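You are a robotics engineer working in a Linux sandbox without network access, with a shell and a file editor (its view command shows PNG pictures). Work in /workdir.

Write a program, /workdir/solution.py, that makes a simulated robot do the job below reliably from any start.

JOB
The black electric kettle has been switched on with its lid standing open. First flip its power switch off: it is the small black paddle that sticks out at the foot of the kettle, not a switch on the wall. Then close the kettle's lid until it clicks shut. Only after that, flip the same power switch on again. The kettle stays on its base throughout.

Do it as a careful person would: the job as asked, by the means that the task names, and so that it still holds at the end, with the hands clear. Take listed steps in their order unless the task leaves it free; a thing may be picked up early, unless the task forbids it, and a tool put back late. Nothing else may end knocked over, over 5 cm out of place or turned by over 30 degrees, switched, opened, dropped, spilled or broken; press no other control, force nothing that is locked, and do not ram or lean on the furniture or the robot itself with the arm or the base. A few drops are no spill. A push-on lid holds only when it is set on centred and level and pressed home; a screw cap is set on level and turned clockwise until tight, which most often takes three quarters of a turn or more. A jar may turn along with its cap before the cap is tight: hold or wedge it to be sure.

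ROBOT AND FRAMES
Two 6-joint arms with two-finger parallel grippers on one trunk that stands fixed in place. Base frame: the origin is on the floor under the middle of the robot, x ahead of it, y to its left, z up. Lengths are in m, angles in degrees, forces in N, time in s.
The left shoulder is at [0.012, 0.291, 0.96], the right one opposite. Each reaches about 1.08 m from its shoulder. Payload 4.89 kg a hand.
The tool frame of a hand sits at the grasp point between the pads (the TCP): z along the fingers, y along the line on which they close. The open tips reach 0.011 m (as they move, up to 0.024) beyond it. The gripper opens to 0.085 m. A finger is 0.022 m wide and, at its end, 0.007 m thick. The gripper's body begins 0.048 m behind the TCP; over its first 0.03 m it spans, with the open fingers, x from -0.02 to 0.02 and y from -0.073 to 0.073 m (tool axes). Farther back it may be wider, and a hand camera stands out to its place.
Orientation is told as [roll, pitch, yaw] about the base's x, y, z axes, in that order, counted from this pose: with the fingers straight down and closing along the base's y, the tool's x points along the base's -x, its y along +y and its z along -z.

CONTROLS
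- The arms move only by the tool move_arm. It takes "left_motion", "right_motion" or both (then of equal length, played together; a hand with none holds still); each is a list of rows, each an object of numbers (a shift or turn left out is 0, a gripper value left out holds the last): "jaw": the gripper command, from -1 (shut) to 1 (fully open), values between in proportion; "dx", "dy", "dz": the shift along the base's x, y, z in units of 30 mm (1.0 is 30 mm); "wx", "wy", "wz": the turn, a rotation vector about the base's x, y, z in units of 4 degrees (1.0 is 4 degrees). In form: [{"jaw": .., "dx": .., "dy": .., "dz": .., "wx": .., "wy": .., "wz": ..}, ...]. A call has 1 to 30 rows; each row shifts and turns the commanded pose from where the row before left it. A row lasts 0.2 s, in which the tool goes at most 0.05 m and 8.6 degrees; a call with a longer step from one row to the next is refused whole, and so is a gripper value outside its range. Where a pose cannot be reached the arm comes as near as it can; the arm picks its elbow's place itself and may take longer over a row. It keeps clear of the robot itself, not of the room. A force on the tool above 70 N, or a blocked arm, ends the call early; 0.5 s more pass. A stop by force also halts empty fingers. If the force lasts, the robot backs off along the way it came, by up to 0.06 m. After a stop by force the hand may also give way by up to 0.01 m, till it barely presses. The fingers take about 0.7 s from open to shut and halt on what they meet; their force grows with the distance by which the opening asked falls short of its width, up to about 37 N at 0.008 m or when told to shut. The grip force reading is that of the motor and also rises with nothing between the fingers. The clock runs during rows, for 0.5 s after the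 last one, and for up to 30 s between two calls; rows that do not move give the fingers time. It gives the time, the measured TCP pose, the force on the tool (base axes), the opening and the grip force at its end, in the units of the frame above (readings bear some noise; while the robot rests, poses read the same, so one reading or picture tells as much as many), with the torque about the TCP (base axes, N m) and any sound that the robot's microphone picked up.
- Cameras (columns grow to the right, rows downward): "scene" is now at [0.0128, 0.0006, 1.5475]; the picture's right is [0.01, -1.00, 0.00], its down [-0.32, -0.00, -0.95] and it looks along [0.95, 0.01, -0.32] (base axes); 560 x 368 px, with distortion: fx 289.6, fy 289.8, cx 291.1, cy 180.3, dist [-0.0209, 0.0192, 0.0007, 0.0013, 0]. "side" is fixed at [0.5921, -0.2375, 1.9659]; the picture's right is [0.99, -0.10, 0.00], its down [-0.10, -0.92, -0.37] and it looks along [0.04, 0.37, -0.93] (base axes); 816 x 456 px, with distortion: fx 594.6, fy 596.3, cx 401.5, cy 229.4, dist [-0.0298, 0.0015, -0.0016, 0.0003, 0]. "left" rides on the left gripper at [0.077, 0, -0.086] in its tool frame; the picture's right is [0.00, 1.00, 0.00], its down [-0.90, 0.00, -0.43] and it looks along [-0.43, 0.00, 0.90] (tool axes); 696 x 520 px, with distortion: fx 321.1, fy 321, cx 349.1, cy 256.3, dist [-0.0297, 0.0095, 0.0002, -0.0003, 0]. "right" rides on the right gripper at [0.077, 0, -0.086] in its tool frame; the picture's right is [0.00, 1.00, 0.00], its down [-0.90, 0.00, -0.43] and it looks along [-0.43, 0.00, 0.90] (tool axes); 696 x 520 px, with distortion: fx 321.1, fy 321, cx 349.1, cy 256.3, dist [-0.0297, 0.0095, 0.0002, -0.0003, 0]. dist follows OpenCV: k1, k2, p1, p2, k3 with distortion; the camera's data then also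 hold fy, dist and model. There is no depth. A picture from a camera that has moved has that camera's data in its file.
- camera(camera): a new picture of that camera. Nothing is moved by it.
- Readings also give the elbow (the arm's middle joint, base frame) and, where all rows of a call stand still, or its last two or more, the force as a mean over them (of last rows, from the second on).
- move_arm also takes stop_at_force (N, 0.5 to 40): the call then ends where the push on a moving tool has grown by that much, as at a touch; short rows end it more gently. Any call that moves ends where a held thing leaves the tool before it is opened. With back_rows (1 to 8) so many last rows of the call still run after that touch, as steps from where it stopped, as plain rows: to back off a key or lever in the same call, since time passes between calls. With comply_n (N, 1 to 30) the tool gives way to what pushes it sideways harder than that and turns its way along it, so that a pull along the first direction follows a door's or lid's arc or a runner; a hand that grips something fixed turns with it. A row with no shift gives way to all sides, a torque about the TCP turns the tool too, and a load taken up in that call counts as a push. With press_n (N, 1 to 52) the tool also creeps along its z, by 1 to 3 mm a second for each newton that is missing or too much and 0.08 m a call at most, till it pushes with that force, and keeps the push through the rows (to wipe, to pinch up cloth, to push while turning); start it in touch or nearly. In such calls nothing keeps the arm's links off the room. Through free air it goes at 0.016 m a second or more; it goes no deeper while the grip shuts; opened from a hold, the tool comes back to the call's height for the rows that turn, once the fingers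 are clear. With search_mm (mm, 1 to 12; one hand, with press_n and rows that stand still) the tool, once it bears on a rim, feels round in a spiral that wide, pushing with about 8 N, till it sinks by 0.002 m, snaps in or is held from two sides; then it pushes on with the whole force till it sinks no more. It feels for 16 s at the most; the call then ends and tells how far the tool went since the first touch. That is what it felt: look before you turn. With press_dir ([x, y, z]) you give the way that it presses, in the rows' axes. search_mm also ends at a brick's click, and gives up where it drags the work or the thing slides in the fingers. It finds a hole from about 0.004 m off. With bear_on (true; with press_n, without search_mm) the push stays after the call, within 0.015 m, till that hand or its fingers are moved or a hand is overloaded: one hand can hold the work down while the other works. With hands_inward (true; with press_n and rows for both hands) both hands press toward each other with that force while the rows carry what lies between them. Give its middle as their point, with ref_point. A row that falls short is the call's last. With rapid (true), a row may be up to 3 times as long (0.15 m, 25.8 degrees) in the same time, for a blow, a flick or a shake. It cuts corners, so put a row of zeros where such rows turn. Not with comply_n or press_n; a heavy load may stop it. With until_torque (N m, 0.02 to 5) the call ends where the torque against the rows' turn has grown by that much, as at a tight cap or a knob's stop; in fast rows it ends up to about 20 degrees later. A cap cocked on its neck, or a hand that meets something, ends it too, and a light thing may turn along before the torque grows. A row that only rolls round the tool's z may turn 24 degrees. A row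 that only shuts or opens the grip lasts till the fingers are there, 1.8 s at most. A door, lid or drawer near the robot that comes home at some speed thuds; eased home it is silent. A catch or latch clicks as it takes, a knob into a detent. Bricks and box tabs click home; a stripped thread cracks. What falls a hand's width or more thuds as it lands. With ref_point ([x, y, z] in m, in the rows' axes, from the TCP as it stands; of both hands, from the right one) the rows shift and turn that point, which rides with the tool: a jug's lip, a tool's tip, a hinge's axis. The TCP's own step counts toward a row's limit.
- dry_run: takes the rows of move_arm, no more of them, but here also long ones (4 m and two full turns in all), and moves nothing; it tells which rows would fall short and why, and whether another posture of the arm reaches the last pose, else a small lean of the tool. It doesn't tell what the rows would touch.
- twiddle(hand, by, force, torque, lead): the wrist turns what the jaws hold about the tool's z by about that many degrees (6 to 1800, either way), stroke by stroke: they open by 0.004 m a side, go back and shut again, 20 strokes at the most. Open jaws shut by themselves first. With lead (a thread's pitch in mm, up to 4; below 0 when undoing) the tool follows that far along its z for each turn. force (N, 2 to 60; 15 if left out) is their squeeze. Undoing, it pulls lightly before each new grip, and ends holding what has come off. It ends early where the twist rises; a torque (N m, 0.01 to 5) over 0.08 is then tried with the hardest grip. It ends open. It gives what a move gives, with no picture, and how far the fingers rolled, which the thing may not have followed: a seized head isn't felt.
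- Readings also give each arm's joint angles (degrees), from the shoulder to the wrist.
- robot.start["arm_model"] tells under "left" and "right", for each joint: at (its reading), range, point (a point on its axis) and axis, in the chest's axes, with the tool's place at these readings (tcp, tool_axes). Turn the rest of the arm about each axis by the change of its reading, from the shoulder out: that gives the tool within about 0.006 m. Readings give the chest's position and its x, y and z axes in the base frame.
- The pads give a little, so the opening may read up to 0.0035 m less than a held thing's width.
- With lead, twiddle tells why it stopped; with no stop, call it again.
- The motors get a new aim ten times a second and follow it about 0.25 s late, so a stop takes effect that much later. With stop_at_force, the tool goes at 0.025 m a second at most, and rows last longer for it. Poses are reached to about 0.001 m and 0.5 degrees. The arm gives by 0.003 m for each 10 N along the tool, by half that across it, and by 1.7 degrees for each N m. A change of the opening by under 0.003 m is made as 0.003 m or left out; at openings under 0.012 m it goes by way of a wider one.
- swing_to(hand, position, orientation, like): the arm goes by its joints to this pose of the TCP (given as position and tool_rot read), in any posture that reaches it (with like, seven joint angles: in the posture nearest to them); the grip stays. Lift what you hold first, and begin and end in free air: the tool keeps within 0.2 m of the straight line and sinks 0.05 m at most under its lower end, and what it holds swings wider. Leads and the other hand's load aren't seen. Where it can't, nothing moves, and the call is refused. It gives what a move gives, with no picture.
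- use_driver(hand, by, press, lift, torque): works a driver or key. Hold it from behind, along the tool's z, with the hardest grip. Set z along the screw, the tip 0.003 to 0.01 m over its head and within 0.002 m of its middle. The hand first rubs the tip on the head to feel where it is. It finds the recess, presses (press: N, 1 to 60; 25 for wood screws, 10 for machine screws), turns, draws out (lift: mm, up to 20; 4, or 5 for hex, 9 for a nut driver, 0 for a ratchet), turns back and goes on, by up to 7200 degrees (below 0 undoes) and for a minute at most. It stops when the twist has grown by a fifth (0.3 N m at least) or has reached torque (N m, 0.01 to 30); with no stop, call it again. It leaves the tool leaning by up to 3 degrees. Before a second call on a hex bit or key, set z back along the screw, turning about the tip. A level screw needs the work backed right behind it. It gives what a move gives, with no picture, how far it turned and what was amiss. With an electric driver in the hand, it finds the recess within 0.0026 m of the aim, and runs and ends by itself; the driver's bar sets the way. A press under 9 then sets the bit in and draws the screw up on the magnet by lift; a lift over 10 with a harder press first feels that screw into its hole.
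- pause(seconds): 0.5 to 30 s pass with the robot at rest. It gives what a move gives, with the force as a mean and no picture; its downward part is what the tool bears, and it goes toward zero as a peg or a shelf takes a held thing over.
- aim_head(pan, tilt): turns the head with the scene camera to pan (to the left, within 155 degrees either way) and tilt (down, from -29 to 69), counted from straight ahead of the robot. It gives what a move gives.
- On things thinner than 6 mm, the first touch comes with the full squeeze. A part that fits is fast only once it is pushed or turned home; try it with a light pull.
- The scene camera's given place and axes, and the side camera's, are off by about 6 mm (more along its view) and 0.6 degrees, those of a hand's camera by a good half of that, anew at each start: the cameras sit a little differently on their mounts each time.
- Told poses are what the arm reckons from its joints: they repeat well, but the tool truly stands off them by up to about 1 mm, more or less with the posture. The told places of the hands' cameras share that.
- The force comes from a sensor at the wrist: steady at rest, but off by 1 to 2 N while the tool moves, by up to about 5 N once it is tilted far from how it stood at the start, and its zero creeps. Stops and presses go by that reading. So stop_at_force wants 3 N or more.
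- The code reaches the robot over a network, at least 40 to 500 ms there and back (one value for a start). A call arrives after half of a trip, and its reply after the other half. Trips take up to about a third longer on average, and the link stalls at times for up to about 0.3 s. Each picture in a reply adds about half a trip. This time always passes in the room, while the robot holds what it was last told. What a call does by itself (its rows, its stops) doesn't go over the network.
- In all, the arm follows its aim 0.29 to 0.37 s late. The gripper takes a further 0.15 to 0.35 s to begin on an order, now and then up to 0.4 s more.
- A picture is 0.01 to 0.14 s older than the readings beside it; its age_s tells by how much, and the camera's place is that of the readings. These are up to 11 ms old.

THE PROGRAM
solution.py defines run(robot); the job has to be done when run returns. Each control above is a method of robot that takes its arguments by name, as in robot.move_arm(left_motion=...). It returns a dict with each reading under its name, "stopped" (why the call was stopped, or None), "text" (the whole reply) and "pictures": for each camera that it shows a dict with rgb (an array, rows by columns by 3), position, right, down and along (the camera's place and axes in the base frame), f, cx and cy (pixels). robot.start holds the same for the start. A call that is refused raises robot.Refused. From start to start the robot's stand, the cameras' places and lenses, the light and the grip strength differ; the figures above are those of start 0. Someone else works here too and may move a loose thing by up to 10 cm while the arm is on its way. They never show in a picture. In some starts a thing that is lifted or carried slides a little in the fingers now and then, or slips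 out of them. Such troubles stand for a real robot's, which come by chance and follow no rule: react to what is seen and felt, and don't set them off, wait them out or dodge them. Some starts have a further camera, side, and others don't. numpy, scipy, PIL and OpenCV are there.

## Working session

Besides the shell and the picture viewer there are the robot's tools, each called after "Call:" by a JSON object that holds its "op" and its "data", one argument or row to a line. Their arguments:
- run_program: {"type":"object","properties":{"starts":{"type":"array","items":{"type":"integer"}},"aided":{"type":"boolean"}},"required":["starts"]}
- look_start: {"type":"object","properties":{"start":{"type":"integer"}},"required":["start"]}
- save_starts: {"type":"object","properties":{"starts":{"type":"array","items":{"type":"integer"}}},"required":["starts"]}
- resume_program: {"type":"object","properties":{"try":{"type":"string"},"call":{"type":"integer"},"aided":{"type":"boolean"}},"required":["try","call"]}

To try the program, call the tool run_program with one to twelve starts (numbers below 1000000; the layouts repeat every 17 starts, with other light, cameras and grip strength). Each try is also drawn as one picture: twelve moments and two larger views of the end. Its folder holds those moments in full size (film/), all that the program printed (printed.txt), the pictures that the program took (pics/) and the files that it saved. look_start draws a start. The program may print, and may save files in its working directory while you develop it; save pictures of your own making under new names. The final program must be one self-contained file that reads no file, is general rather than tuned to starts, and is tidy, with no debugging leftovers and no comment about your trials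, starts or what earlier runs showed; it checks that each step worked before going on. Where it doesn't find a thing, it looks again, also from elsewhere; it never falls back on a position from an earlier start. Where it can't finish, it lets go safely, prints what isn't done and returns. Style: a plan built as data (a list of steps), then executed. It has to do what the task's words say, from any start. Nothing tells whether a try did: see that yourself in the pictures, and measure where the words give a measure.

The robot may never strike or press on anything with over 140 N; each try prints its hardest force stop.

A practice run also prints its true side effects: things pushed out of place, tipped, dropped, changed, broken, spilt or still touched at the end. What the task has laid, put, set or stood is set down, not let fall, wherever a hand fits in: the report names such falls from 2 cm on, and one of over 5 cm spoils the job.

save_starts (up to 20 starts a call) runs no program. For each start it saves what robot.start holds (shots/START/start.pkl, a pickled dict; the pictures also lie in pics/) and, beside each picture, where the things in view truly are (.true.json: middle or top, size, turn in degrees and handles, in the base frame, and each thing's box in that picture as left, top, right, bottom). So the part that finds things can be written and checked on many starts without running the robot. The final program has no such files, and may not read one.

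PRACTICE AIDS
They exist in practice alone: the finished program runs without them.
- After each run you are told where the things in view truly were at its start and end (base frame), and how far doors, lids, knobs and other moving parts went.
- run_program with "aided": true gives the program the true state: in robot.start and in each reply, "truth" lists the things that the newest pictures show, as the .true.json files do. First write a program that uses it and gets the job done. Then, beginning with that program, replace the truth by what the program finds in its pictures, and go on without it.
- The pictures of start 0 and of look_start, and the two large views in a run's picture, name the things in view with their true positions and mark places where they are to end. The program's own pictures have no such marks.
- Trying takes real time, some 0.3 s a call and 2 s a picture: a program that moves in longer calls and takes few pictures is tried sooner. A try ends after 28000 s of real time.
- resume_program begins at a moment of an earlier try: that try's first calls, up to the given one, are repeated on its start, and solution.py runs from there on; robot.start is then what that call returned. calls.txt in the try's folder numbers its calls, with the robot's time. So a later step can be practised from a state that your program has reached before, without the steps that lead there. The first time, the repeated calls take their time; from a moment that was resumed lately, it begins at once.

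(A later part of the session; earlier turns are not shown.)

View /workdir/pics/final1.png

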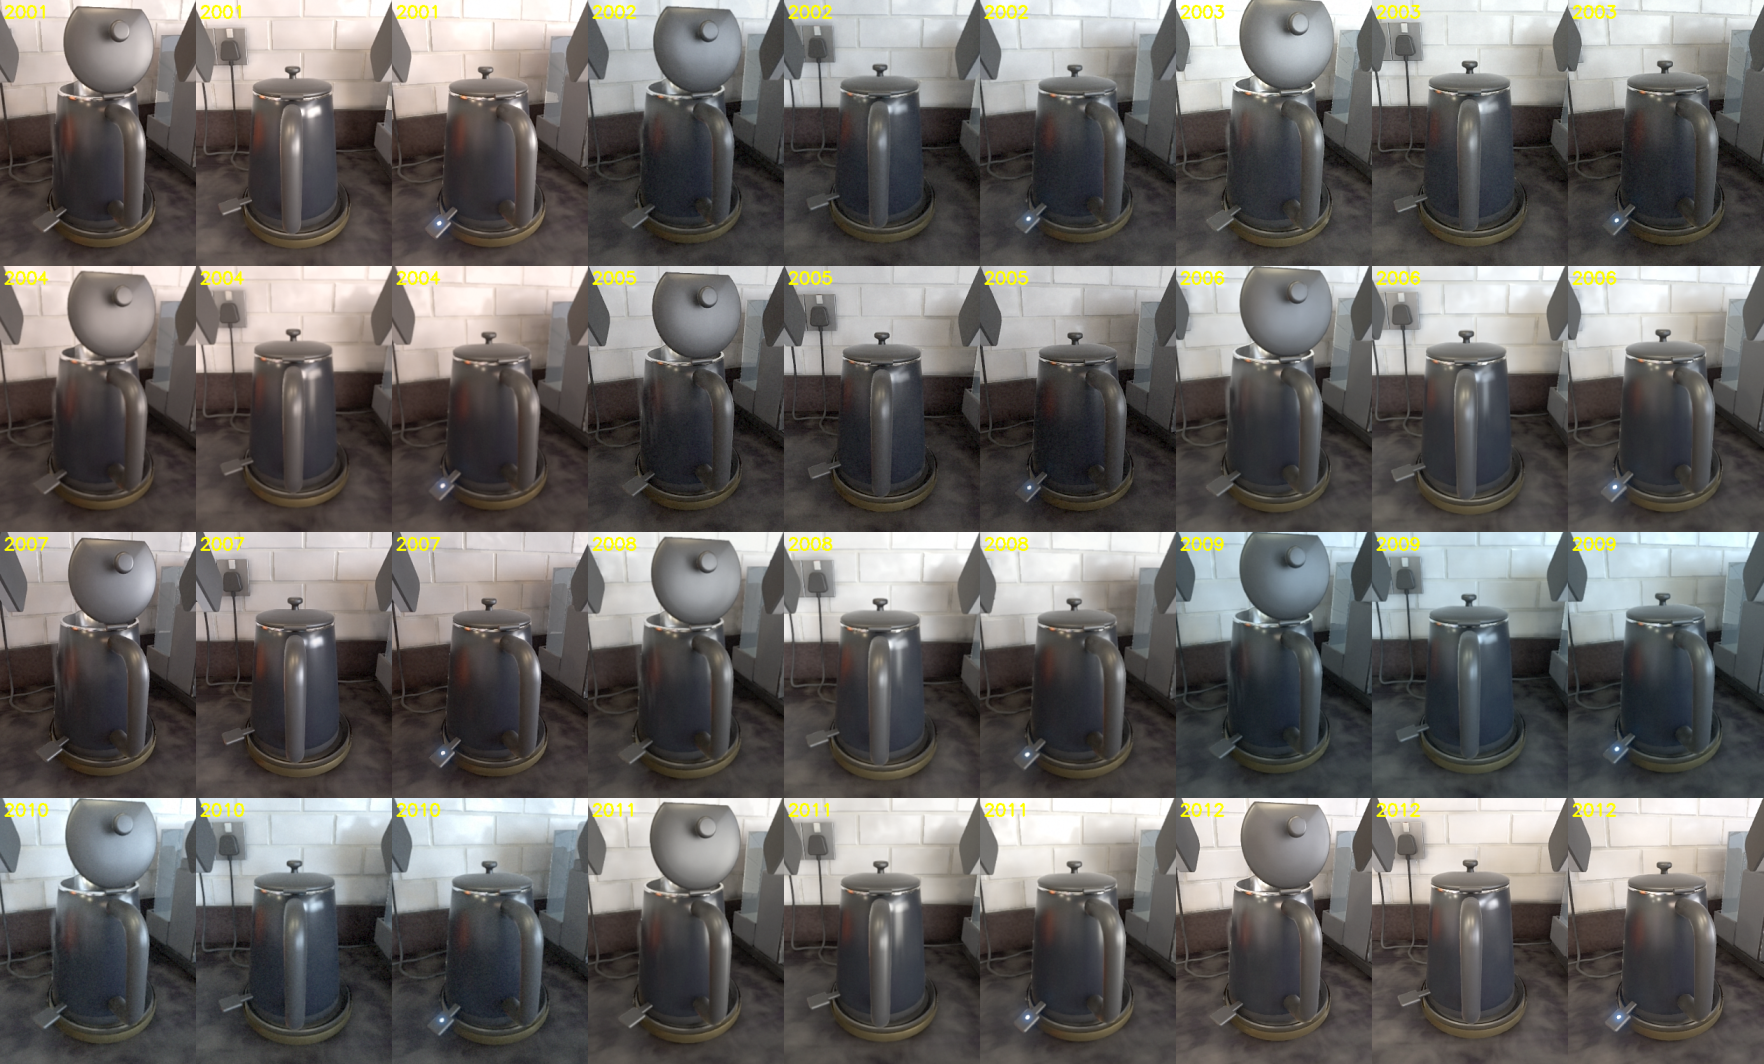

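Call:
{"op": "run_program", "data": {
  "starts": [31337,48211,65002,91873,140404,272727,388815,499001,612345,750019,860860,987653]
}}

```text
start 31337: the program ran to its end; ended at 59 s after 28 calls; force stops 0; side effects: none; picture: runs/023_start31337/film.png
truly, at the start (base frame, m): kettle switch middle [0.854, 0.024, 0.94], turned to 14.0 degrees (shut 0.0, open 14.0); kettle lid middle [0.853, -0.074, 1.183], turned to 81.9 degrees (shut 0.0, open 82.0)
truly, at the end (base frame, m): kettle switch middle [0.854, 0.022, 0.939], turned to 14.0 degrees (shut 0.0, open 14.0); kettle lid middle [0.904, -0.075, 1.125], turned to -0.0 degrees (shut 0.0, open 82.0); electric kettle middle [0.877, -0.074, 1.024], turned 180.0 degrees; brew head clamp lever middle [0.855, -0.263, 1.182], turned to 0.0 degrees (shut 0.0, open 80.0); espresso machine power button middle [0.776, -0.311, 1.162], slid to -0.0 (shut 0.0, open 0.003); kettle base middle [0.905, -0.078, 0.921], turned 90.0 degrees; espresso machine single shot button middle [0.776, -0.353, 1.162], slid to -0.0 (shut 0.0, open 0.003); coffee filter holder middle [0.897, -0.339, 1.234], turned 80.0 degrees; brew head seal middle [0.84, -0.353, 1.103], slid to 0.0 (shut 0.0, open 0.012); espresso machine double shot button middle [0.776, -0.395, 1.162], slid to -0.0 (shut 0.0, open 0.003); steel frothing jug middle [0.836, -0.333, 0.993], turned -90.0 degrees; kettle cord middle [1.07, 0.051, 0.974]; espresso machine middle [0.925, -0.353, 1.062], turned -90.0 degrees; espresso machine plug middle [1.12, 0.146, 1.166], turned -90.0 degrees
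truly, parts that move: kettle switch turns from 0 (shut) to 14 (open) degrees: 14 at the start, 0 to 14 on the way, 14 at the end; kettle lid turns from 0 (shut) to 82 (open) degrees: 81.9 at the start, -0 to 81.9 on the way, -0 at the end; espresso machine power button slides from 0 (shut) to 3 (open) mm: -0 at the start, -0 to -0 on the way, -0 at the end; glass cupboard lower left flap turns from 0 (shut) to 88 (open) degrees: 0 at the start, 0 to 0 on the way, 0 at the end; brew head clamp lever turns from 0 (shut) to 80 (open) degrees: 0 at the start, 0 to 0 on the way, 0 at the end; kettle socket switch turns from 0 (shut) to 14 (open) degrees: 14 at the start, 14 to 14 on the way, 14 at the end; pan top drawer slides from 0 (shut) to 445 (open) mm: 0 at the start, 0 to 0 on the way, 0 at the end; brew head seal slides from 0 (shut) to 12 (open) mm: 0 at the start, 0 to 0 on the way, 0 at the end
Done: the kettle was switched off, its lid clicked shut, and it is switched on again.

start 48211: the program ran to its end; ended at 60 s after 31 calls; force stops 0; side effects: none; picture: runs/023_start48211/film.png
truly, at the start (base frame, m): kettle switch middle [0.804, 0.024, 0.94], turned to 14.0 degrees (shut 0.0, open 14.0); kettle lid middle [0.803, -0.074, 1.183], turned to 81.9 degrees (shut 0.0, open 82.0)
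truly, at the end (base frame, m): kettle switch middle [0.806, 0.023, 0.939], turned to 14.0 degrees (shut 0.0, open 14.0); kettle lid middle [0.854, -0.075, 1.125], turned to -0.0 degrees (shut 0.0, open 82.0); electric kettle middle [0.827, -0.073, 1.024], turned 179.0 degrees; brew head clamp lever middle [0.805, -0.263, 1.182], turned to 0.0 degrees (shut 0.0, open 80.0); espresso machine power button middle [0.726, -0.311, 1.162], slid to -0.0 (shut 0.0, open 0.003); kettle base middle [0.855, -0.078, 0.921], turned 90.0 degrees; espresso machine single shot button middle [0.726, -0.353, 1.162], slid to -0.0 (shut 0.0, open 0.003); coffee filter holder middle [0.847, -0.339, 1.234], turned 80.0 degrees; brew head seal middle [0.79, -0.353, 1.103], slid to 0.0 (shut 0.0, open 0.012); espresso machine double shot button middle [0.726, -0.395, 1.162], slid to -0.0 (shut 0.0, open 0.003); kettle plug middle [1.07, 0.072, 1.166], turned -90.0 degrees; steel frothing jug middle [0.786, -0.333, 0.993], turned -90.0 degrees; kettle cord middle [1.02, 0.051, 0.974]; espresso machine middle [0.875, -0.353, 1.062], turned -90.0 degrees; kettle socket switch middle [1.079, 0.072, 1.204], turned to 14.0 degrees (shut 0.0, open 14.0); espresso machine plug middle [1.07, 0.146, 1.166], turned -90.0 degrees
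truly, parts that move: kettle switch turns from 0 (shut) to 14 (open) degrees: 14 at the start, 0 to 14 on the way, 14 at the end; kettle lid turns from 0 (shut) to 82 (open) degrees: 81.9 at the start, -0 to 81.9 on the way, -0 at the end; brew head clamp lever turns from 0 (shut) to 80 (open) degrees: 0 at the start, 0 to 0 on the way, 0 at the end; espresso machine power button slides from 0 (shut) to 3 (open) mm: -0 at the start, -0 to -0 on the way, -0 at the end; glass cupboard lower left flap turns from 0 (shut) to 88 (open) degrees: 0 at the start, 0 to 0 on the way, 0 at the end; kettle socket switch turns from 0 (shut) to 14 (open) degrees: 14 at the start, 14 to 14 on the way, 14 at the end; espresso machine socket switch turns from 0 (shut) to 14 (open) degrees: 14 at the start, 14 to 14 on the way, 14 at the end; pan top drawer slides from 0 (shut) to 445 (open) mm: 0 at the start, 0 to 0 on the way, 0 at the end
Done: the kettle was switched off, its lid clicked shut, and it is switched on again.

start 65002: the program ran to its end; ended at 62 s after 30 calls; force stops 0; side effects: none; picture: runs/023_start65002/film.png
truly, at the start (base frame, m): kettle switch middle [0.804, 0.024, 0.94], turned to 14.0 degrees (shut 0.0, open 14.0); kettle lid middle [0.803, -0.074, 1.183], turned to 81.9 degrees (shut 0.0, open 82.0); espresso machine power button middle [0.726, -0.311, 1.162], slid to -0.0 (shut 0.0, open 0.003); espresso machine single shot button middle [0.726, -0.353, 1.162], slid to -0.0 (shut 0.0, open 0.003)
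truly, at the end (base frame, m): kettle switch middle [0.806, 0.024, 0.939], turned to 14.0 degrees (shut 0.0, open 14.0); kettle lid middle [0.854, -0.074, 1.125], turned to -0.0 degrees (shut 0.0, open 82.0); electric kettle middle [0.826, -0.072, 1.024], turned 179.0 degrees; brew head clamp lever middle [0.805, -0.263, 1.182], turned to 0.0 degrees (shut 0.0, open 80.0); espresso machine power button middle [0.726, -0.311, 1.162], slid to -0.0 (shut 0.0, open 0.003); kettle base middle [0.855, -0.078, 0.921], turned 90.0 degrees; espresso machine single shot button middle [0.726, -0.353, 1.162], slid to -0.0 (shut 0.0, open 0.003); coffee filter holder middle [0.847, -0.339, 1.234], turned 80.0 degrees; brew head seal middle [0.79, -0.353, 1.103], slid to 0.0 (shut 0.0, open 0.012); espresso machine double shot button middle [0.726, -0.395, 1.162], slid to -0.0 (shut 0.0, open 0.003); kettle plug middle [1.07, 0.072, 1.166], turned -90.0 degrees; steel frothing jug middle [0.786, -0.333, 0.993], turned -90.0 degrees; kettle cord middle [1.02, 0.051, 0.974]; espresso machine middle [0.875, -0.353, 1.062], turned -90.0 degrees; espresso machine plug middle [1.07, 0.146, 1.166], turned -90.0 degrees; espresso machine socket switch middle [1.079, 0.146, 1.204], turned to 14.0 degrees (shut 0.0, open 14.0)
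truly, parts that move: kettle switch turns from 0 (shut) to 14 (open) degrees: 14 at the start, 0 to 14 on the way, 14 at the end; kettle lid turns from 0 (shut) to 82 (open) degrees: 81.9 at the start, -0 to 82 on the way, -0 at the end; espresso machine power button slides from 0 (shut) to 3 (open) mm: -0 at the start, -0 to -0 on the way, -0 at the end; espresso machine single shot button slides from 0 (shut) to 3 (open) mm: -0 at the start, -0 to -0 on the way, -0 at the end; brew head clamp lever turns from 0 (shut) to 80 (open) degrees: 0 at the start, 0 to 0 on the way, 0 at the end; glass cupboard lower left flap turns from 0 (shut) to 88 (open) degrees: 0 at the start, 0 to 0 on the way, 0 at the end; kettle socket switch turns from 0 (shut) to 14 (open) degrees: 14 at the start, 14 to 14 on the way, 14 at the end; pan top drawer slides from 0 (shut) to 445 (open) mm: 0 at the start, 0 to 0 on the way, 0 at the end
Done: the kettle was switched off, its lid clicked shut, and it is switched on again.

start 91873: the program ran to its end; ended at 57 s after 30 calls; force stops 0; side effects: none; picture: runs/023_start91873/film.png
truly, at the start (base frame, m): kettle switch middle [0.804, 0.024, 0.94], turned to 14.0 degrees (shut 0.0, open 14.0); kettle lid middle [0.803, -0.074, 1.183], turned to 81.9 degrees (shut 0.0, open 82.0)
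truly, at the end (base frame, m): kettle switch middle [0.805, 0.023, 0.939], turned to 14.0 degrees (shut 0.0, open 14.0); kettle lid middle [0.854, -0.074, 1.125], turned to -0.0 degrees (shut 0.0, open 82.0); electric kettle middle [0.827, -0.073, 1.024], turned 179.0 degrees; brew head clamp lever middle [0.805, -0.263, 1.182], turned to 0.0 degrees (shut 0.0, open 80.0); espresso machine power button middle [0.726, -0.311, 1.162], slid to -0.0 (shut 0.0, open 0.003); kettle base middle [0.855, -0.078, 0.921], turned 90.0 degrees; espresso machine single shot button middle [0.726, -0.353, 1.162], slid to -0.0 (shut 0.0, open 0.003); coffee filter holder middle [0.847, -0.339, 1.234], turned 80.0 degrees; brew head seal middle [0.79, -0.353, 1.103], slid to 0.0 (shut 0.0, open 0.012); espresso machine double shot button middle [0.726, -0.395, 1.162], slid to -0.0 (shut 0.0, open 0.003); steel frothing jug middle [0.786, -0.333, 0.993], turned -90.0 degrees; kettle cord middle [1.02, 0.051, 0.974]; espresso machine middle [0.875, -0.353, 1.062], turned -90.0 degrees; espresso machine plug middle [1.07, 0.146, 1.166], turned -90.0 degrees
truly, parts that move: kettle switch turns from 0 (shut) to 14 (open) degrees: 14 at the start, -0 to 14 on the way, 14 at the end; kettle lid turns from 0 (shut) to 82 (open) degrees: 81.9 at the start, -0 to 81.9 on the way, -0 at the end; brew head clamp lever turns from 0 (shut) to 80 (open) degrees: 0 at the start, 0 to 0 on the way, 0 at the end; espresso machine power button slides from 0 (shut) to 3 (open) mm: -0 at the start, -0 to -0 on the way, -0 at the end; glass cupboard lower left flap turns from 0 (shut) to 88 (open) degrees: 0 at the start, 0 to 0 on the way, 0 at the end; kettle socket switch turns from 0 (shut) to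 14 (open) degrees: 14 at the start, 14 to 14 on the way, 14 at the end; pan top drawer slides from 0 (shut) to 445 (open) mm: 0 at the start, 0 to 0 on the way, 0 at the end; brew head seal slides from 0 (shut) to 12 (open) mm: 0 at the start, 0 to 0 on the way, 0 at the end
Done: the kettle was switched off, its lid clicked shut, and it is switched on again.

start 140404: the program ran to its end; ended at 56 s after 29 calls; force stops 0; side effects: none; picture: runs/023_start140404/film.png
truly, at the start (base frame, m): kettle switch middle [0.754, 0.024, 0.94], turned to 14.0 degrees (shut 0.0, open 14.0); kettle lid middle [0.753, -0.074, 1.183], turned to 81.9 degrees (shut 0.0, open 82.0); espresso machine power button middle [0.676, -0.311, 1.162], slid to -0.0 (shut 0.0, open 0.003); espresso machine single shot button middle [0.676, -0.353, 1.162], slid to -0.0 (shut 0.0, open 0.003); espresso machine double shot button middle [0.676, -0.395, 1.162], slid to -0.0 (shut 0.0, open 0.003)
truly, at the end (base frame, m): kettle switch middle [0.755, 0.023, 0.939], turned to 14.0 degrees (shut 0.0, open 14.0); kettle lid middle [0.804, -0.074, 1.125], turned to -0.0 degrees (shut 0.0, open 82.0); electric kettle middle [0.777, -0.073, 1.024], turned 179.0 degrees; brew head clamp lever middle [0.755, -0.263, 1.182], turned to 0.0 degrees (shut 0.0, open 80.0); espresso machine power button middle [0.676, -0.311, 1.162], slid to -0.0 (shut 0.0, open 0.003); kettle base middle [0.805, -0.078, 0.921], turned 90.0 degrees; espresso machine single shot button middle [0.676, -0.353, 1.162], slid to -0.0 (shut 0.0, open 0.003); coffee filter holder middle [0.797, -0.339, 1.234], turned 80.0 degrees; brew head seal middle [0.74, -0.353, 1.103], slid to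 0.0 (shut 0.0, open 0.012); espresso machine double shot button middle [0.676, -0.395, 1.162], slid to -0.0 (shut 0.0, open 0.003); kettle plug middle [1.02, 0.072, 1.166], turned -90.0 degrees; steel frothing jug middle [0.736, -0.333, 0.993], turned -90.0 degrees; kettle cord middle [0.97, 0.051, 0.974]; espresso machine middle [0.825, -0.353, 1.062], turned -90.0 degrees; air fryer left temperature dial middle [0.678, -0.547, 1.15], turned to 160.0 degrees (shut 0.0, open 240.0); espresso machine plug middle [1.02, 0.146, 1.166], turned -90.0 degrees
truly, parts that move: kettle switch turns from 0 (shut) to 14 (open) degrees: 14 at the start, 0 to 14 on the way, 14 at the end; kettle lid turns from 0 (shut) to 82 (open) degrees: 81.9 at the start, -0 to 81.9 on the way, -0 at the end; espresso machine power button slides from 0 (shut) to 3 (open) mm: -0 at the start, -0 to -0 on the way, -0 at the end; espresso machine single shot button slides from 0 (shut) to 3 (open) mm: -0 at the start, -0 to -0 on the way, -0 at the end; espresso machine double shot button slides from 0 (shut) to 3 (open) mm: -0 at the start, -0 to -0 on the way, -0 at the end; brew head clamp lever turns from 0 (shut) to 80 (open) degrees: 0 at the start, 0 to 0 on the way, 0 at the end; glass cupboard lower left flap turns from 0 (shut) to 88 (open) degrees: 0 at the start, 0 to 0 on the way, 0 at the end; kettle socket switch turns from 0 (shut) to 14 (open) degrees: 14 at the start, 14 to 14 on the way, 14 at the end
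Done: the kettle was switched off, its lid clicked shut, and it is switched on again.

start 272727: the program ran to its end; ended at 62 s after 31 calls; force stops 0; side effects: none; picture: runs/023_start272727/film.png
truly, at the start (base frame, m): kettle switch middle [0.754, 0.024, 0.94], turned to 14.0 degrees (shut 0.0, open 14.0); kettle lid middle [0.753, -0.074, 1.183], turned to 81.9 degrees (shut 0.0, open 82.0); espresso machine power button middle [0.676, -0.311, 1.162], slid to -0.0 (shut 0.0, open 0.003); espresso machine single shot button middle [0.676, -0.353, 1.162], slid to -0.0 (shut 0.0, open 0.003); espresso machine double shot button middle [0.676, -0.395, 1.162], slid to -0.0 (shut 0.0, open 0.003); brew head clamp lever middle [0.755, -0.263, 1.182], turned to 0.0 degrees (shut 0.0, open 80.0)
truly, at the end (base frame, m): kettle switch middle [0.756, 0.023, 0.939], turned to 14.0 degrees (shut 0.0, open 14.0); kettle lid middle [0.804, -0.075, 1.125], turned to -0.0 degrees (shut 0.0, open 82.0); electric kettle middle [0.777, -0.073, 1.024], turned 179.0 degrees; brew head clamp lever middle [0.755, -0.263, 1.182], turned to 0.0 degrees (shut 0.0, open 80.0); espresso machine power button middle [0.676, -0.311, 1.162], slid to -0.0 (shut 0.0, open 0.003); kettle base middle [0.805, -0.078, 0.921], turned 90.0 degrees; espresso machine single shot button middle [0.676, -0.353, 1.162], slid to -0.0 (shut 0.0, open 0.003); coffee filter holder middle [0.797, -0.339, 1.234], turned 80.0 degrees; brew head seal middle [0.74, -0.353, 1.103], slid to 0.0 (shut 0.0, open 0.012); espresso machine double shot button middle [0.676, -0.395, 1.162], slid to -0.0 (shut 0.0, open 0.003); kettle plug middle [1.02, 0.072, 1.166], turned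 -90.0 degrees; steel frothing jug middle [0.736, -0.333, 0.993], turned -90.0 degrees; kettle cord middle [0.97, 0.051, 0.974]; espresso machine middle [0.825, -0.353, 1.062], turned -90.0 degrees; air fryer left temperature dial middle [0.678, -0.547, 1.15], turned to 160.0 degrees (shut 0.0, open 240.0); espresso machine plug middle [1.02, 0.146, 1.166], turned -90.0 degrees
truly, parts that move: kettle switch turns from 0 (shut) to 14 (open) degrees: 14 at the start, 0 to 14 on the way, 14 at the end; kettle lid turns from 0 (shut) to 82 (open) degrees: 81.9 at the start, -0 to 81.9 on the way, -0 at the end; espresso machine power button slides from 0 (shut) to 3 (open) mm: -0 at the start, -0 to -0 on the way, -0 at the end; espresso machine single shot button slides from 0 (shut) to 3 (open) mm: -0 at the start, -0 to -0 on the way, -0 at the end; espresso machine double shot button slides from 0 (shut) to 3 (open) mm: -0 at the start, -0 to -0 on the way, -0 at the end; brew head clamp lever turns from 0 (shut) to 80 (open) degrees: 0 at the start, 0 to 0 on the way, 0 at the end; glass cupboard lower left flap turns from 0 (shut) to 88 (open) degrees: 0 at the start, 0 to 0 on the way, 0 at the end; kettle socket switch turns from 0 (shut) to 14 (open) degrees: 14 at the start, 14 to 14 on the way, 14 at the end
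Done: the kettle was switched off, its lid clicked shut, and it is switched on again.

start 388815: the program ran to its end; ended at 58 s after 28 calls; force stops 0; side effects: none; picture: runs/023_start388815/film.png
truly, at the start (base frame, m): kettle switch middle [0.804, 0.024, 0.94], turned to 14.0 degrees (shut 0.0, open 14.0); kettle lid middle [0.803, -0.074, 1.183], turned to 81.9 degrees (shut 0.0, open 82.0); espresso machine power button middle [0.726, -0.311, 1.162], slid to -0.0 (shut 0.0, open 0.003); espresso machine single shot button middle [0.726, -0.353, 1.162], slid to -0.0 (shut 0.0, open 0.003)
truly, at the end (base frame, m): kettle switch middle [0.806, 0.023, 0.939], turned to 14.0 degrees (shut 0.0, open 14.0); kettle lid middle [0.854, -0.075, 1.125], turned to -0.0 degrees (shut 0.0, open 82.0); electric kettle middle [0.827, -0.073, 1.024], turned 179.0 degrees; brew head clamp lever middle [0.805, -0.263, 1.182], turned to 0.0 degrees (shut 0.0, open 80.0); espresso machine power button middle [0.726, -0.311, 1.162], slid to -0.0 (shut 0.0, open 0.003); kettle base middle [0.855, -0.078, 0.921], turned 90.0 degrees; espresso machine single shot button middle [0.726, -0.353, 1.162], slid to -0.0 (shut 0.0, open 0.003); coffee filter holder middle [0.847, -0.339, 1.234], turned 80.0 degrees; brew head seal middle [0.79, -0.353, 1.103], slid to 0.0 (shut 0.0, open 0.012); espresso machine double shot button middle [0.726, -0.395, 1.162], slid to -0.0 (shut 0.0, open 0.003); kettle plug middle [1.07, 0.072, 1.166], turned -90.0 degrees; steel frothing jug middle [0.786, -0.333, 0.993], turned -90.0 degrees; kettle cord middle [1.02, 0.051, 0.974]; espresso machine middle [0.875, -0.353, 1.062], turned -90.0 degrees; espresso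 machine plug middle [1.07, 0.146, 1.166], turned -90.0 degrees
truly, parts that move: kettle switch turns from 0 (shut) to 14 (open) degrees: 14 at the start, -0 to 14 on the way, 14 at the end; kettle lid turns from 0 (shut) to 82 (open) degrees: 81.9 at the start, -0 to 81.9 on the way, -0 at the end; espresso machine power button slides from 0 (shut) to 3 (open) mm: -0 at the start, -0 to -0 on the way, -0 at the end; espresso machine single shot button slides from 0 (shut) to 3 (open) mm: -0 at the start, -0 to -0 on the way, -0 at the end; brew head clamp lever turns from 0 (shut) to 80 (open) degrees: 0 at the start, 0 to 0 on the way, 0 at the end; glass cupboard lower left flap turns from 0 (shut) to 88 (open) degrees: 0 at the start, 0 to 0 on the way, 0 at the end; kettle socket switch turns from 0 (shut) to 14 (open) degrees: 14 at the start, 14 to 14 on the way, 14 at the end; espresso machine socket switch turns from 0 (shut) to 14 (open) degrees: 14 at the start, 14 to 14 on the way, 14 at the end
Done: the kettle was switched off, its lid clicked shut, and it is switched on again.

start 499001: the program ran to its end; ended at 68 s after 30 calls; force stops 0; side effects: none; picture: runs/023_start499001/film.png
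truly, at the start (base frame, m): kettle switch middle [0.854, 0.024, 0.94], turned to 14.0 degrees (shut 0.0, open 14.0); kettle lid middle [0.853, -0.074, 1.183], turned to 81.9 degrees (shut 0.0, open 82.0)
truly, at the end (base frame, m): kettle switch middle [0.856, 0.023, 0.939], turned to 14.0 degrees (shut 0.0, open 14.0); kettle lid middle [0.904, -0.074, 1.125], turned to -0.0 degrees (shut 0.0, open 82.0); electric kettle middle [0.877, -0.073, 1.024], turned 179.0 degrees; brew head clamp lever middle [0.855, -0.263, 1.182], turned to 0.0 degrees (shut 0.0, open 80.0); espresso machine power button middle [0.776, -0.311, 1.162], slid to -0.0 (shut 0.0, open 0.003); kettle base middle [0.905, -0.078, 0.921], turned 90.0 degrees; espresso machine single shot button middle [0.776, -0.353, 1.162], slid to -0.0 (shut 0.0, open 0.003); coffee filter holder middle [0.897, -0.339, 1.234], turned 80.0 degrees; brew head seal middle [0.84, -0.353, 1.103], slid to 0.0 (shut 0.0, open 0.012); espresso machine double shot button middle [0.776, -0.395, 1.162], slid to -0.0 (shut 0.0, open 0.003); steel frothing jug middle [0.836, -0.333, 0.993], turned -90.0 degrees; kettle cord middle [1.07, 0.051, 0.974]; espresso machine middle [0.925, -0.353, 1.062], turned -90.0 degrees; espresso machine plug middle [1.12, 0.146, 1.166], turned -90.0 degrees
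truly, parts that move: kettle switch turns from 0 (shut) to 14 (open) degrees: 14 at the start, 0 to 14 on the way, 14 at the end; kettle lid turns from 0 (shut) to 82 (open) degrees: 81.9 at the start, -0 to 81.9 on the way, -0 at the end; brew head clamp lever turns from 0 (shut) to 80 (open) degrees: 0 at the start, 0 to 0 on the way, 0 at the end; espresso machine power button slides from 0 (shut) to 3 (open) mm: -0 at the start, -0 to -0 on the way, -0 at the end; glass cupboard lower left flap turns from 0 (shut) to 88 (open) degrees: 0 at the start, 0 to 0 on the way, 0 at the end; kettle socket switch turns from 0 (shut) to 14 (open) degrees: 14 at the start, 14 to 14 on the way, 14 at the end; pan top drawer slides from 0 (shut) to 445 (open) mm: 0 at the start, 0 to 0 on the way, 0 at the end; brew head seal slides from 0 (shut) to 12 (open) mm: 0 at the start, 0 to 0 on the way, 0 at the end
Done: the kettle was switched off, its lid clicked shut, and it is switched on again.

start 612345: the program ran to its end; ended at 68 s after 31 calls; force stops 0; side effects: none; picture: runs/023_start612345/film.png
truly, at the start (base frame, m): kettle switch middle [0.804, 0.024, 0.94], turned to 14.0 degrees (shut 0.0, open 14.0); kettle lid middle [0.803, -0.074, 1.183], turned to 81.9 degrees (shut 0.0, open 82.0)
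truly, at the end (base frame, m): kettle switch middle [0.806, 0.024, 0.939], turned to 14.0 degrees (shut 0.0, open 14.0); kettle lid middle [0.854, -0.074, 1.125], turned to -0.0 degrees (shut 0.0, open 82.0); electric kettle middle [0.827, -0.073, 1.024], turned 179.0 degrees; brew head clamp lever middle [0.805, -0.263, 1.182], turned to 0.0 degrees (shut 0.0, open 80.0); espresso machine power button middle [0.726, -0.311, 1.162], slid to -0.0 (shut 0.0, open 0.003); kettle base middle [0.855, -0.078, 0.921], turned 90.0 degrees; espresso machine single shot button middle [0.726, -0.353, 1.162], slid to -0.0 (shut 0.0, open 0.003); coffee filter holder middle [0.847, -0.339, 1.234], turned 80.0 degrees; brew head seal middle [0.79, -0.353, 1.103], slid to 0.0 (shut 0.0, open 0.012); espresso machine double shot button middle [0.726, -0.395, 1.162], slid to -0.0 (shut 0.0, open 0.003); steel frothing jug middle [0.786, -0.333, 0.993], turned -90.0 degrees; kettle cord middle [1.02, 0.051, 0.974]; espresso machine middle [0.875, -0.353, 1.062], turned -90.0 degrees; espresso machine plug middle [1.07, 0.146, 1.166], turned -90.0 degrees; espresso machine socket switch middle [1.079, 0.146, 1.204], turned to 14.0 degrees (shut 0.0, open 14.0)
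truly, parts that move: kettle switch turns from 0 (shut) to 14 (open) degrees: 14 at the start, 0 to 14 on the way, 14 at the end; kettle lid turns from 0 (shut) to 82 (open) degrees: 81.9 at the start, -0 to 81.9 on the way, -0 at the end; glass cupboard lower left flap turns from 0 (shut) to 88 (open) degrees: 0 at the start, 0 to 0 on the way, 0 at the end; brew head clamp lever turns from 0 (shut) to 80 (open) degrees: 0 at the start, 0 to 0 on the way, 0 at the end; espresso machine power button slides from 0 (shut) to 3 (open) mm: -0 at the start, -0 to -0 on the way, -0 at the end; kettle socket switch turns from 0 (shut) to 14 (open) degrees: 14 at the start, 14 to 14 on the way, 14 at the end; pan top drawer slides from 0 (shut) to 445 (open) mm: 0 at the start, 0 to 0 on the way, 0 at the end; brew head seal slides from 0 (shut) to 12 (open) mm: 0 at the start, 0 to 0 on the way, 0 at the end
Done: the kettle was switched off, its lid clicked shut, and it is switched on again.

start 750019: the program ran to its end; ended at 55 s after 28 calls; force stops 0; side effects: none; picture: runs/023_start750019/film.png
truly, at the start (base frame, m): kettle switch middle [0.754, 0.024, 0.94], turned to 14.0 degrees (shut 0.0, open 14.0); kettle lid middle [0.753, -0.074, 1.183], turned to 81.9 degrees (shut 0.0, open 82.0); espresso machine power button middle [0.676, -0.311, 1.162], slid to -0.0 (shut 0.0, open 0.003); espresso machine single shot button middle [0.676, -0.353, 1.162], slid to -0.0 (shut 0.0, open 0.003); brew head clamp lever middle [0.755, -0.263, 1.182], turned to 0.0 degrees (shut 0.0, open 80.0); espresso machine double shot button middle [0.676, -0.395, 1.162], slid to -0.0 (shut 0.0, open 0.003)
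truly, at the end (base frame, m): kettle switch middle [0.755, 0.023, 0.939], turned to 14.0 degrees (shut 0.0, open 14.0); kettle lid middle [0.804, -0.075, 1.125], turned to -0.0 degrees (shut 0.0, open 82.0); electric kettle middle [0.777, -0.073, 1.024], turned 179.0 degrees; brew head clamp lever middle [0.755, -0.263, 1.182], turned to 0.0 degrees (shut 0.0, open 80.0); espresso machine power button middle [0.676, -0.311, 1.162], slid to -0.0 (shut 0.0, open 0.003); kettle base middle [0.805, -0.078, 0.921], turned 90.0 degrees; espresso machine single shot button middle [0.676, -0.353, 1.162], slid to -0.0 (shut 0.0, open 0.003); coffee filter holder middle [0.797, -0.339, 1.234], turned 80.0 degrees; brew head seal middle [0.74, -0.353, 1.103], slid to 0.0 (shut 0.0, open 0.012); espresso machine double shot button middle [0.676, -0.395, 1.162], slid to -0.0 (shut 0.0, open 0.003); kettle plug middle [1.02, 0.072, 1.166], turned -90.0 degrees; steel frothing jug middle [0.736, -0.333, 0.993], turned -90.0 degrees; kettle cord middle [0.97, 0.051, 0.974]; espresso machine middle [0.825, -0.353, 1.062], turned -90.0 degrees; air fryer left temperature dial middle [0.678, -0.547, 1.15], turned to 160.0 degrees (shut 0.0, open 240.0); espresso machine plug middle [1.02, 0.146, 1.166], turned -90.0 degrees
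truly, parts that move: kettle switch turns from 0 (shut) to 14 (open) degrees: 14 at the start, 0 to 14 on the way, 14 at the end; kettle lid turns from 0 (shut) to 82 (open) degrees: 81.9 at the start, -0 to 81.9 on the way, -0 at the end; espresso machine power button slides from 0 (shut) to 3 (open) mm: -0 at the start, -0 to -0 on the way, -0 at the end; espresso machine single shot button slides from 0 (shut) to 3 (open) mm: -0 at the start, -0 to -0 on the way, -0 at the end; brew head clamp lever turns from 0 (shut) to 80 (open) degrees: 0 at the start, 0 to 0 on the way, 0 at the end; espresso machine double shot button slides from 0 (shut) to 3 (open) mm: -0 at the start, -0 to -0 on the way, -0 at the end; glass cupboard lower left flap turns from 0 (shut) to 88 (open) degrees: 0 at the start, 0 to 0 on the way, 0 at the end; kettle socket switch turns from 0 (shut) to 14 (open) degrees: 14 at the start, 14 to 14 on the way, 14 at the end
Done: the kettle was switched off, its lid clicked shut, and it is switched on again.

start 860860: the program ran to its end; ended at 60 s after 31 calls; force stops 0; side effects: none; picture: runs/023_start860860/film.png
truly, at the start (base frame, m): kettle switch middle [0.804, 0.024, 0.94], turned to 14.0 degrees (shut 0.0, open 14.0); kettle lid middle [0.803, -0.074, 1.183], turned to 81.9 degrees (shut 0.0, open 82.0); espresso machine power button middle [0.726, -0.311, 1.162], slid to -0.0 (shut 0.0, open 0.003); espresso machine single shot button middle [0.726, -0.353, 1.162], slid to -0.0 (shut 0.0, open 0.003)
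truly, at the end (base frame, m): kettle switch middle [0.805, 0.024, 0.939], turned to 14.0 degrees (shut 0.0, open 14.0); kettle lid middle [0.854, -0.074, 1.125], turned to -0.0 degrees (shut 0.0, open 82.0); electric kettle middle [0.826, -0.073, 1.024], turned 179.0 degrees; brew head clamp lever middle [0.805, -0.263, 1.182], turned to 0.0 degrees (shut 0.0, open 80.0); espresso machine power button middle [0.726, -0.311, 1.162], slid to -0.0 (shut 0.0, open 0.003); kettle base middle [0.855, -0.078, 0.921], turned 90.0 degrees; espresso machine single shot button middle [0.726, -0.353, 1.162], slid to -0.0 (shut 0.0, open 0.003); coffee filter holder middle [0.847, -0.339, 1.234], turned 80.0 degrees; brew head seal middle [0.79, -0.353, 1.103], slid to 0.0 (shut 0.0, open 0.012); espresso machine double shot button middle [0.726, -0.395, 1.162], slid to -0.0 (shut 0.0, open 0.003); kettle plug middle [1.07, 0.072, 1.166], turned -90.0 degrees; steel frothing jug middle [0.786, -0.333, 0.993], turned -90.0 degrees; kettle cord middle [1.02, 0.051, 0.974]; espresso machine middle [0.875, -0.353, 1.062], turned -90.0 degrees; espresso machine plug middle [1.07, 0.146, 1.166], turned -90.0 degrees
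truly, parts that move: kettle switch turns from 0 (shut) to 14 (open) degrees: 14 at the start, 0 to 14 on the way, 14 at the end; kettle lid turns from 0 (shut) to 82 (open) degrees: 81.9 at the start, -0 to 81.9 on the way, -0 at the end; espresso machine power button slides from 0 (shut) to 3 (open) mm: -0 at the start, -0 to -0 on the way, -0 at the end; espresso machine single shot button slides from 0 (shut) to 3 (open) mm: -0 at the start, -0 to -0 on the way, -0 at the end; brew head clamp lever turns from 0 (shut) to 80 (open) degrees: 0 at the start, 0 to 0 on the way, 0 at the end; glass cupboard lower left flap turns from 0 (shut) to 88 (open) degrees: 0 at the start, 0 to 0 on the way, 0 at the end; kettle socket switch turns from 0 (shut) to 14 (open) degrees: 14 at the start, 14 to 14 on the way, 14 at the end; espresso machine socket switch turns from 0 (shut) to 14 (open) degrees: 14 at the start, 14 to 14 on the way, 14 at the end
Done: the kettle was switched off, its lid clicked shut, and it is switched on again.

start 987653: the program ran to its end; ended at 73 s after 36 calls; force stops 0; side effects: none; picture: runs/023_start987653/film.png
truly, at the start (base frame, m): kettle switch middle [0.754, 0.024, 0.94], turned to 14.0 degrees (shut 0.0, open 14.0); kettle lid middle [0.753, -0.074, 1.183], turned to 81.9 degrees (shut 0.0, open 82.0); espresso machine power button middle [0.676, -0.311, 1.162], slid to -0.0 (shut 0.0, open 0.003); espresso machine single shot button middle [0.676, -0.353, 1.162], slid to -0.0 (shut 0.0, open 0.003); espresso machine double shot button middle [0.676, -0.395, 1.162], slid to -0.0 (shut 0.0, open 0.003); brew head clamp lever middle [0.755, -0.263, 1.182], turned to 0.0 degrees (shut 0.0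, open 80.0)
truly, at the end (base frame, m): kettle switch middle [0.755, 0.023, 0.939], turned to 14.0 degrees (shut 0.0, open 14.0); kettle lid middle [0.804, -0.075, 1.125], turned to -0.0 degrees (shut 0.0, open 82.0); electric kettle middle [0.776, -0.073, 1.024], turned 179.0 degrees; brew head clamp lever middle [0.755, -0.263, 1.182], turned to 0.0 degrees (shut 0.0, open 80.0); espresso machine power button middle [0.676, -0.311, 1.162], slid to -0.0 (shut 0.0, open 0.003); kettle base middle [0.805, -0.078, 0.921], turned 90.0 degrees; espresso machine single shot button middle [0.676, -0.353, 1.162], slid to -0.0 (shut 0.0, open 0.003); coffee filter holder middle [0.797, -0.339, 1.234], turned 80.0 degrees; brew head seal middle [0.74, -0.353, 1.103], slid to 0.0 (shut 0.0, open 0.012); espresso machine double shot button middle [0.676, -0.395, 1.162], slid to -0.0 (shut 0.0, open 0.003); kettle plug middle [1.02, 0.072, 1.166], turned -90.0 degrees; steel frothing jug middle [0.736, -0.333, 0.993], turned -90.0 degrees; kettle cord middle [0.97, 0.051, 0.974]; espresso machine middle [0.825, -0.353, 1.062], turned -90.0 degrees; air fryer left temperature dial middle [0.678, -0.547, 1.15], turned to 160.0 degrees (shut 0.0, open 240.0); espresso machine plug middle [1.02, 0.146, 1.166], turned -90.0 degrees
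truly, parts that move: kettle switch turns from 0 (shut) to 14 (open) degrees: 14 at the start, -0 to 14 on the way, 14 at the end; kettle lid turns from 0 (shut) to 82 (open) degrees: 81.9 at the start, -0 to 81.9 on the way, -0 at the end; espresso machine power button slides from 0 (shut) to 3 (open) mm: -0 at the start, -0 to -0 on the way, -0 at the end; espresso machine single shot button slides from 0 (shut) to 3 (open) mm: -0 at the start, -0 to -0 on the way, -0 at the end; espresso machine double shot button slides from 0 (shut) to 3 (open) mm: -0 at the start, -0 to -0 on the way, -0 at the end; brew head clamp lever turns from 0 (shut) to 80 (open) degrees: 0 at the start, 0 to 0 on the way, 0 at the end; glass cupboard lower left flap turns from 0 (shut) to 88 (open) degrees: 0 at the start, 0 to 0 on the way, 0 at the end; kettle socket switch turns from 0 (shut) to 14 (open) degrees: 14 at the start, 14 to 14 on the way, 14 at the end
Trying to switch the kettle on again: the picture doesn't show the kettle where it was.
Done: the kettle was switched off, its lid clicked shut, and it is switched on again.
```

```bash
cd /workdir && cat dev/p1_head.py dev/p2_see.py dev/p3_act.py | diff - solution.py && echo same; diff dev/final_v1.py solution.py && echo same2; ls runs | tail -30; cat dev/mont.py; ls runs/023_start987653/pics; cat runs/023_start987653/printed.txt
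```

```text
same
same2
019_start13
019_start14
019_start17
020_start14
021_start14
021_start18
022_start2001
022_start2002
022_start2003
022_start2004
022_start2005
022_start2006
022_start2007
022_start2008
022_start2009
022_start2010
022_start2011
022_start2012
023_start140404
023_start272727
023_start31337
023_start388815
023_start48211
023_start499001
023_start612345
023_start65002
023_start750019
023_start860860
023_start91873
023_start987653
import sys,cv2,numpy as np
def mont(files,out,cols=2,gamma=1.,crop=None,scale=1):
    ims=[]
    for f in files:
        im=cv2.imread(f) if isinstance(f,str) else f
        if crop: im=im[crop[1]:crop[3],crop[0]:crop[2]]
        im=(255*(im/255.)**gamma).astype(np.uint8)
        if scale!=1: im=cv2.resize(im,None,fx=scale,fy=scale,interpolation=cv2.INTER_CUBIC if scale>1 else cv2.INTER_AREA)
        ims.append(im)
    h=max(i.shape[0] for i in ims); w=max(i.shape[1] for i in ims)
    W=np.zeros((h*((len(ims)+cols-1)//cols),w*cols,3),np.uint8)
    for k,i in enumerate(ims): W[(k//cols)*h:(k//cols)*h+i.shape[0],(k%cols)*w:(k%cols)*w+i.shape[1]]=i
    cv2.imwrite(out,W)
if __name__=='__main__':
    mont(sys.argv[5:],sys.argv[1],int(sys.argv[2]),float(sys.argv[3]),None,float(sys.argv[4]))
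000_left.json
000_left.png
000_right.json
000_right.png
000_scene.json
000_scene.png
000_side.json
000_side.png
002_left.json
002_left.png
005_left.json
005_left.png
012_left.json
012_left.png
015_left.json
015_left.png
031_left.json
031_left.png
034_left.json
034_left.png
038_left.json
038_left.png
040_left.json
040_left.png
047_left.json
047_left.png
Trying to switch the kettle on again: the picture doesn't show the kettle where it was.
Done: the kettle was switched off, its lid clicked shut, and it is switched on again.
```

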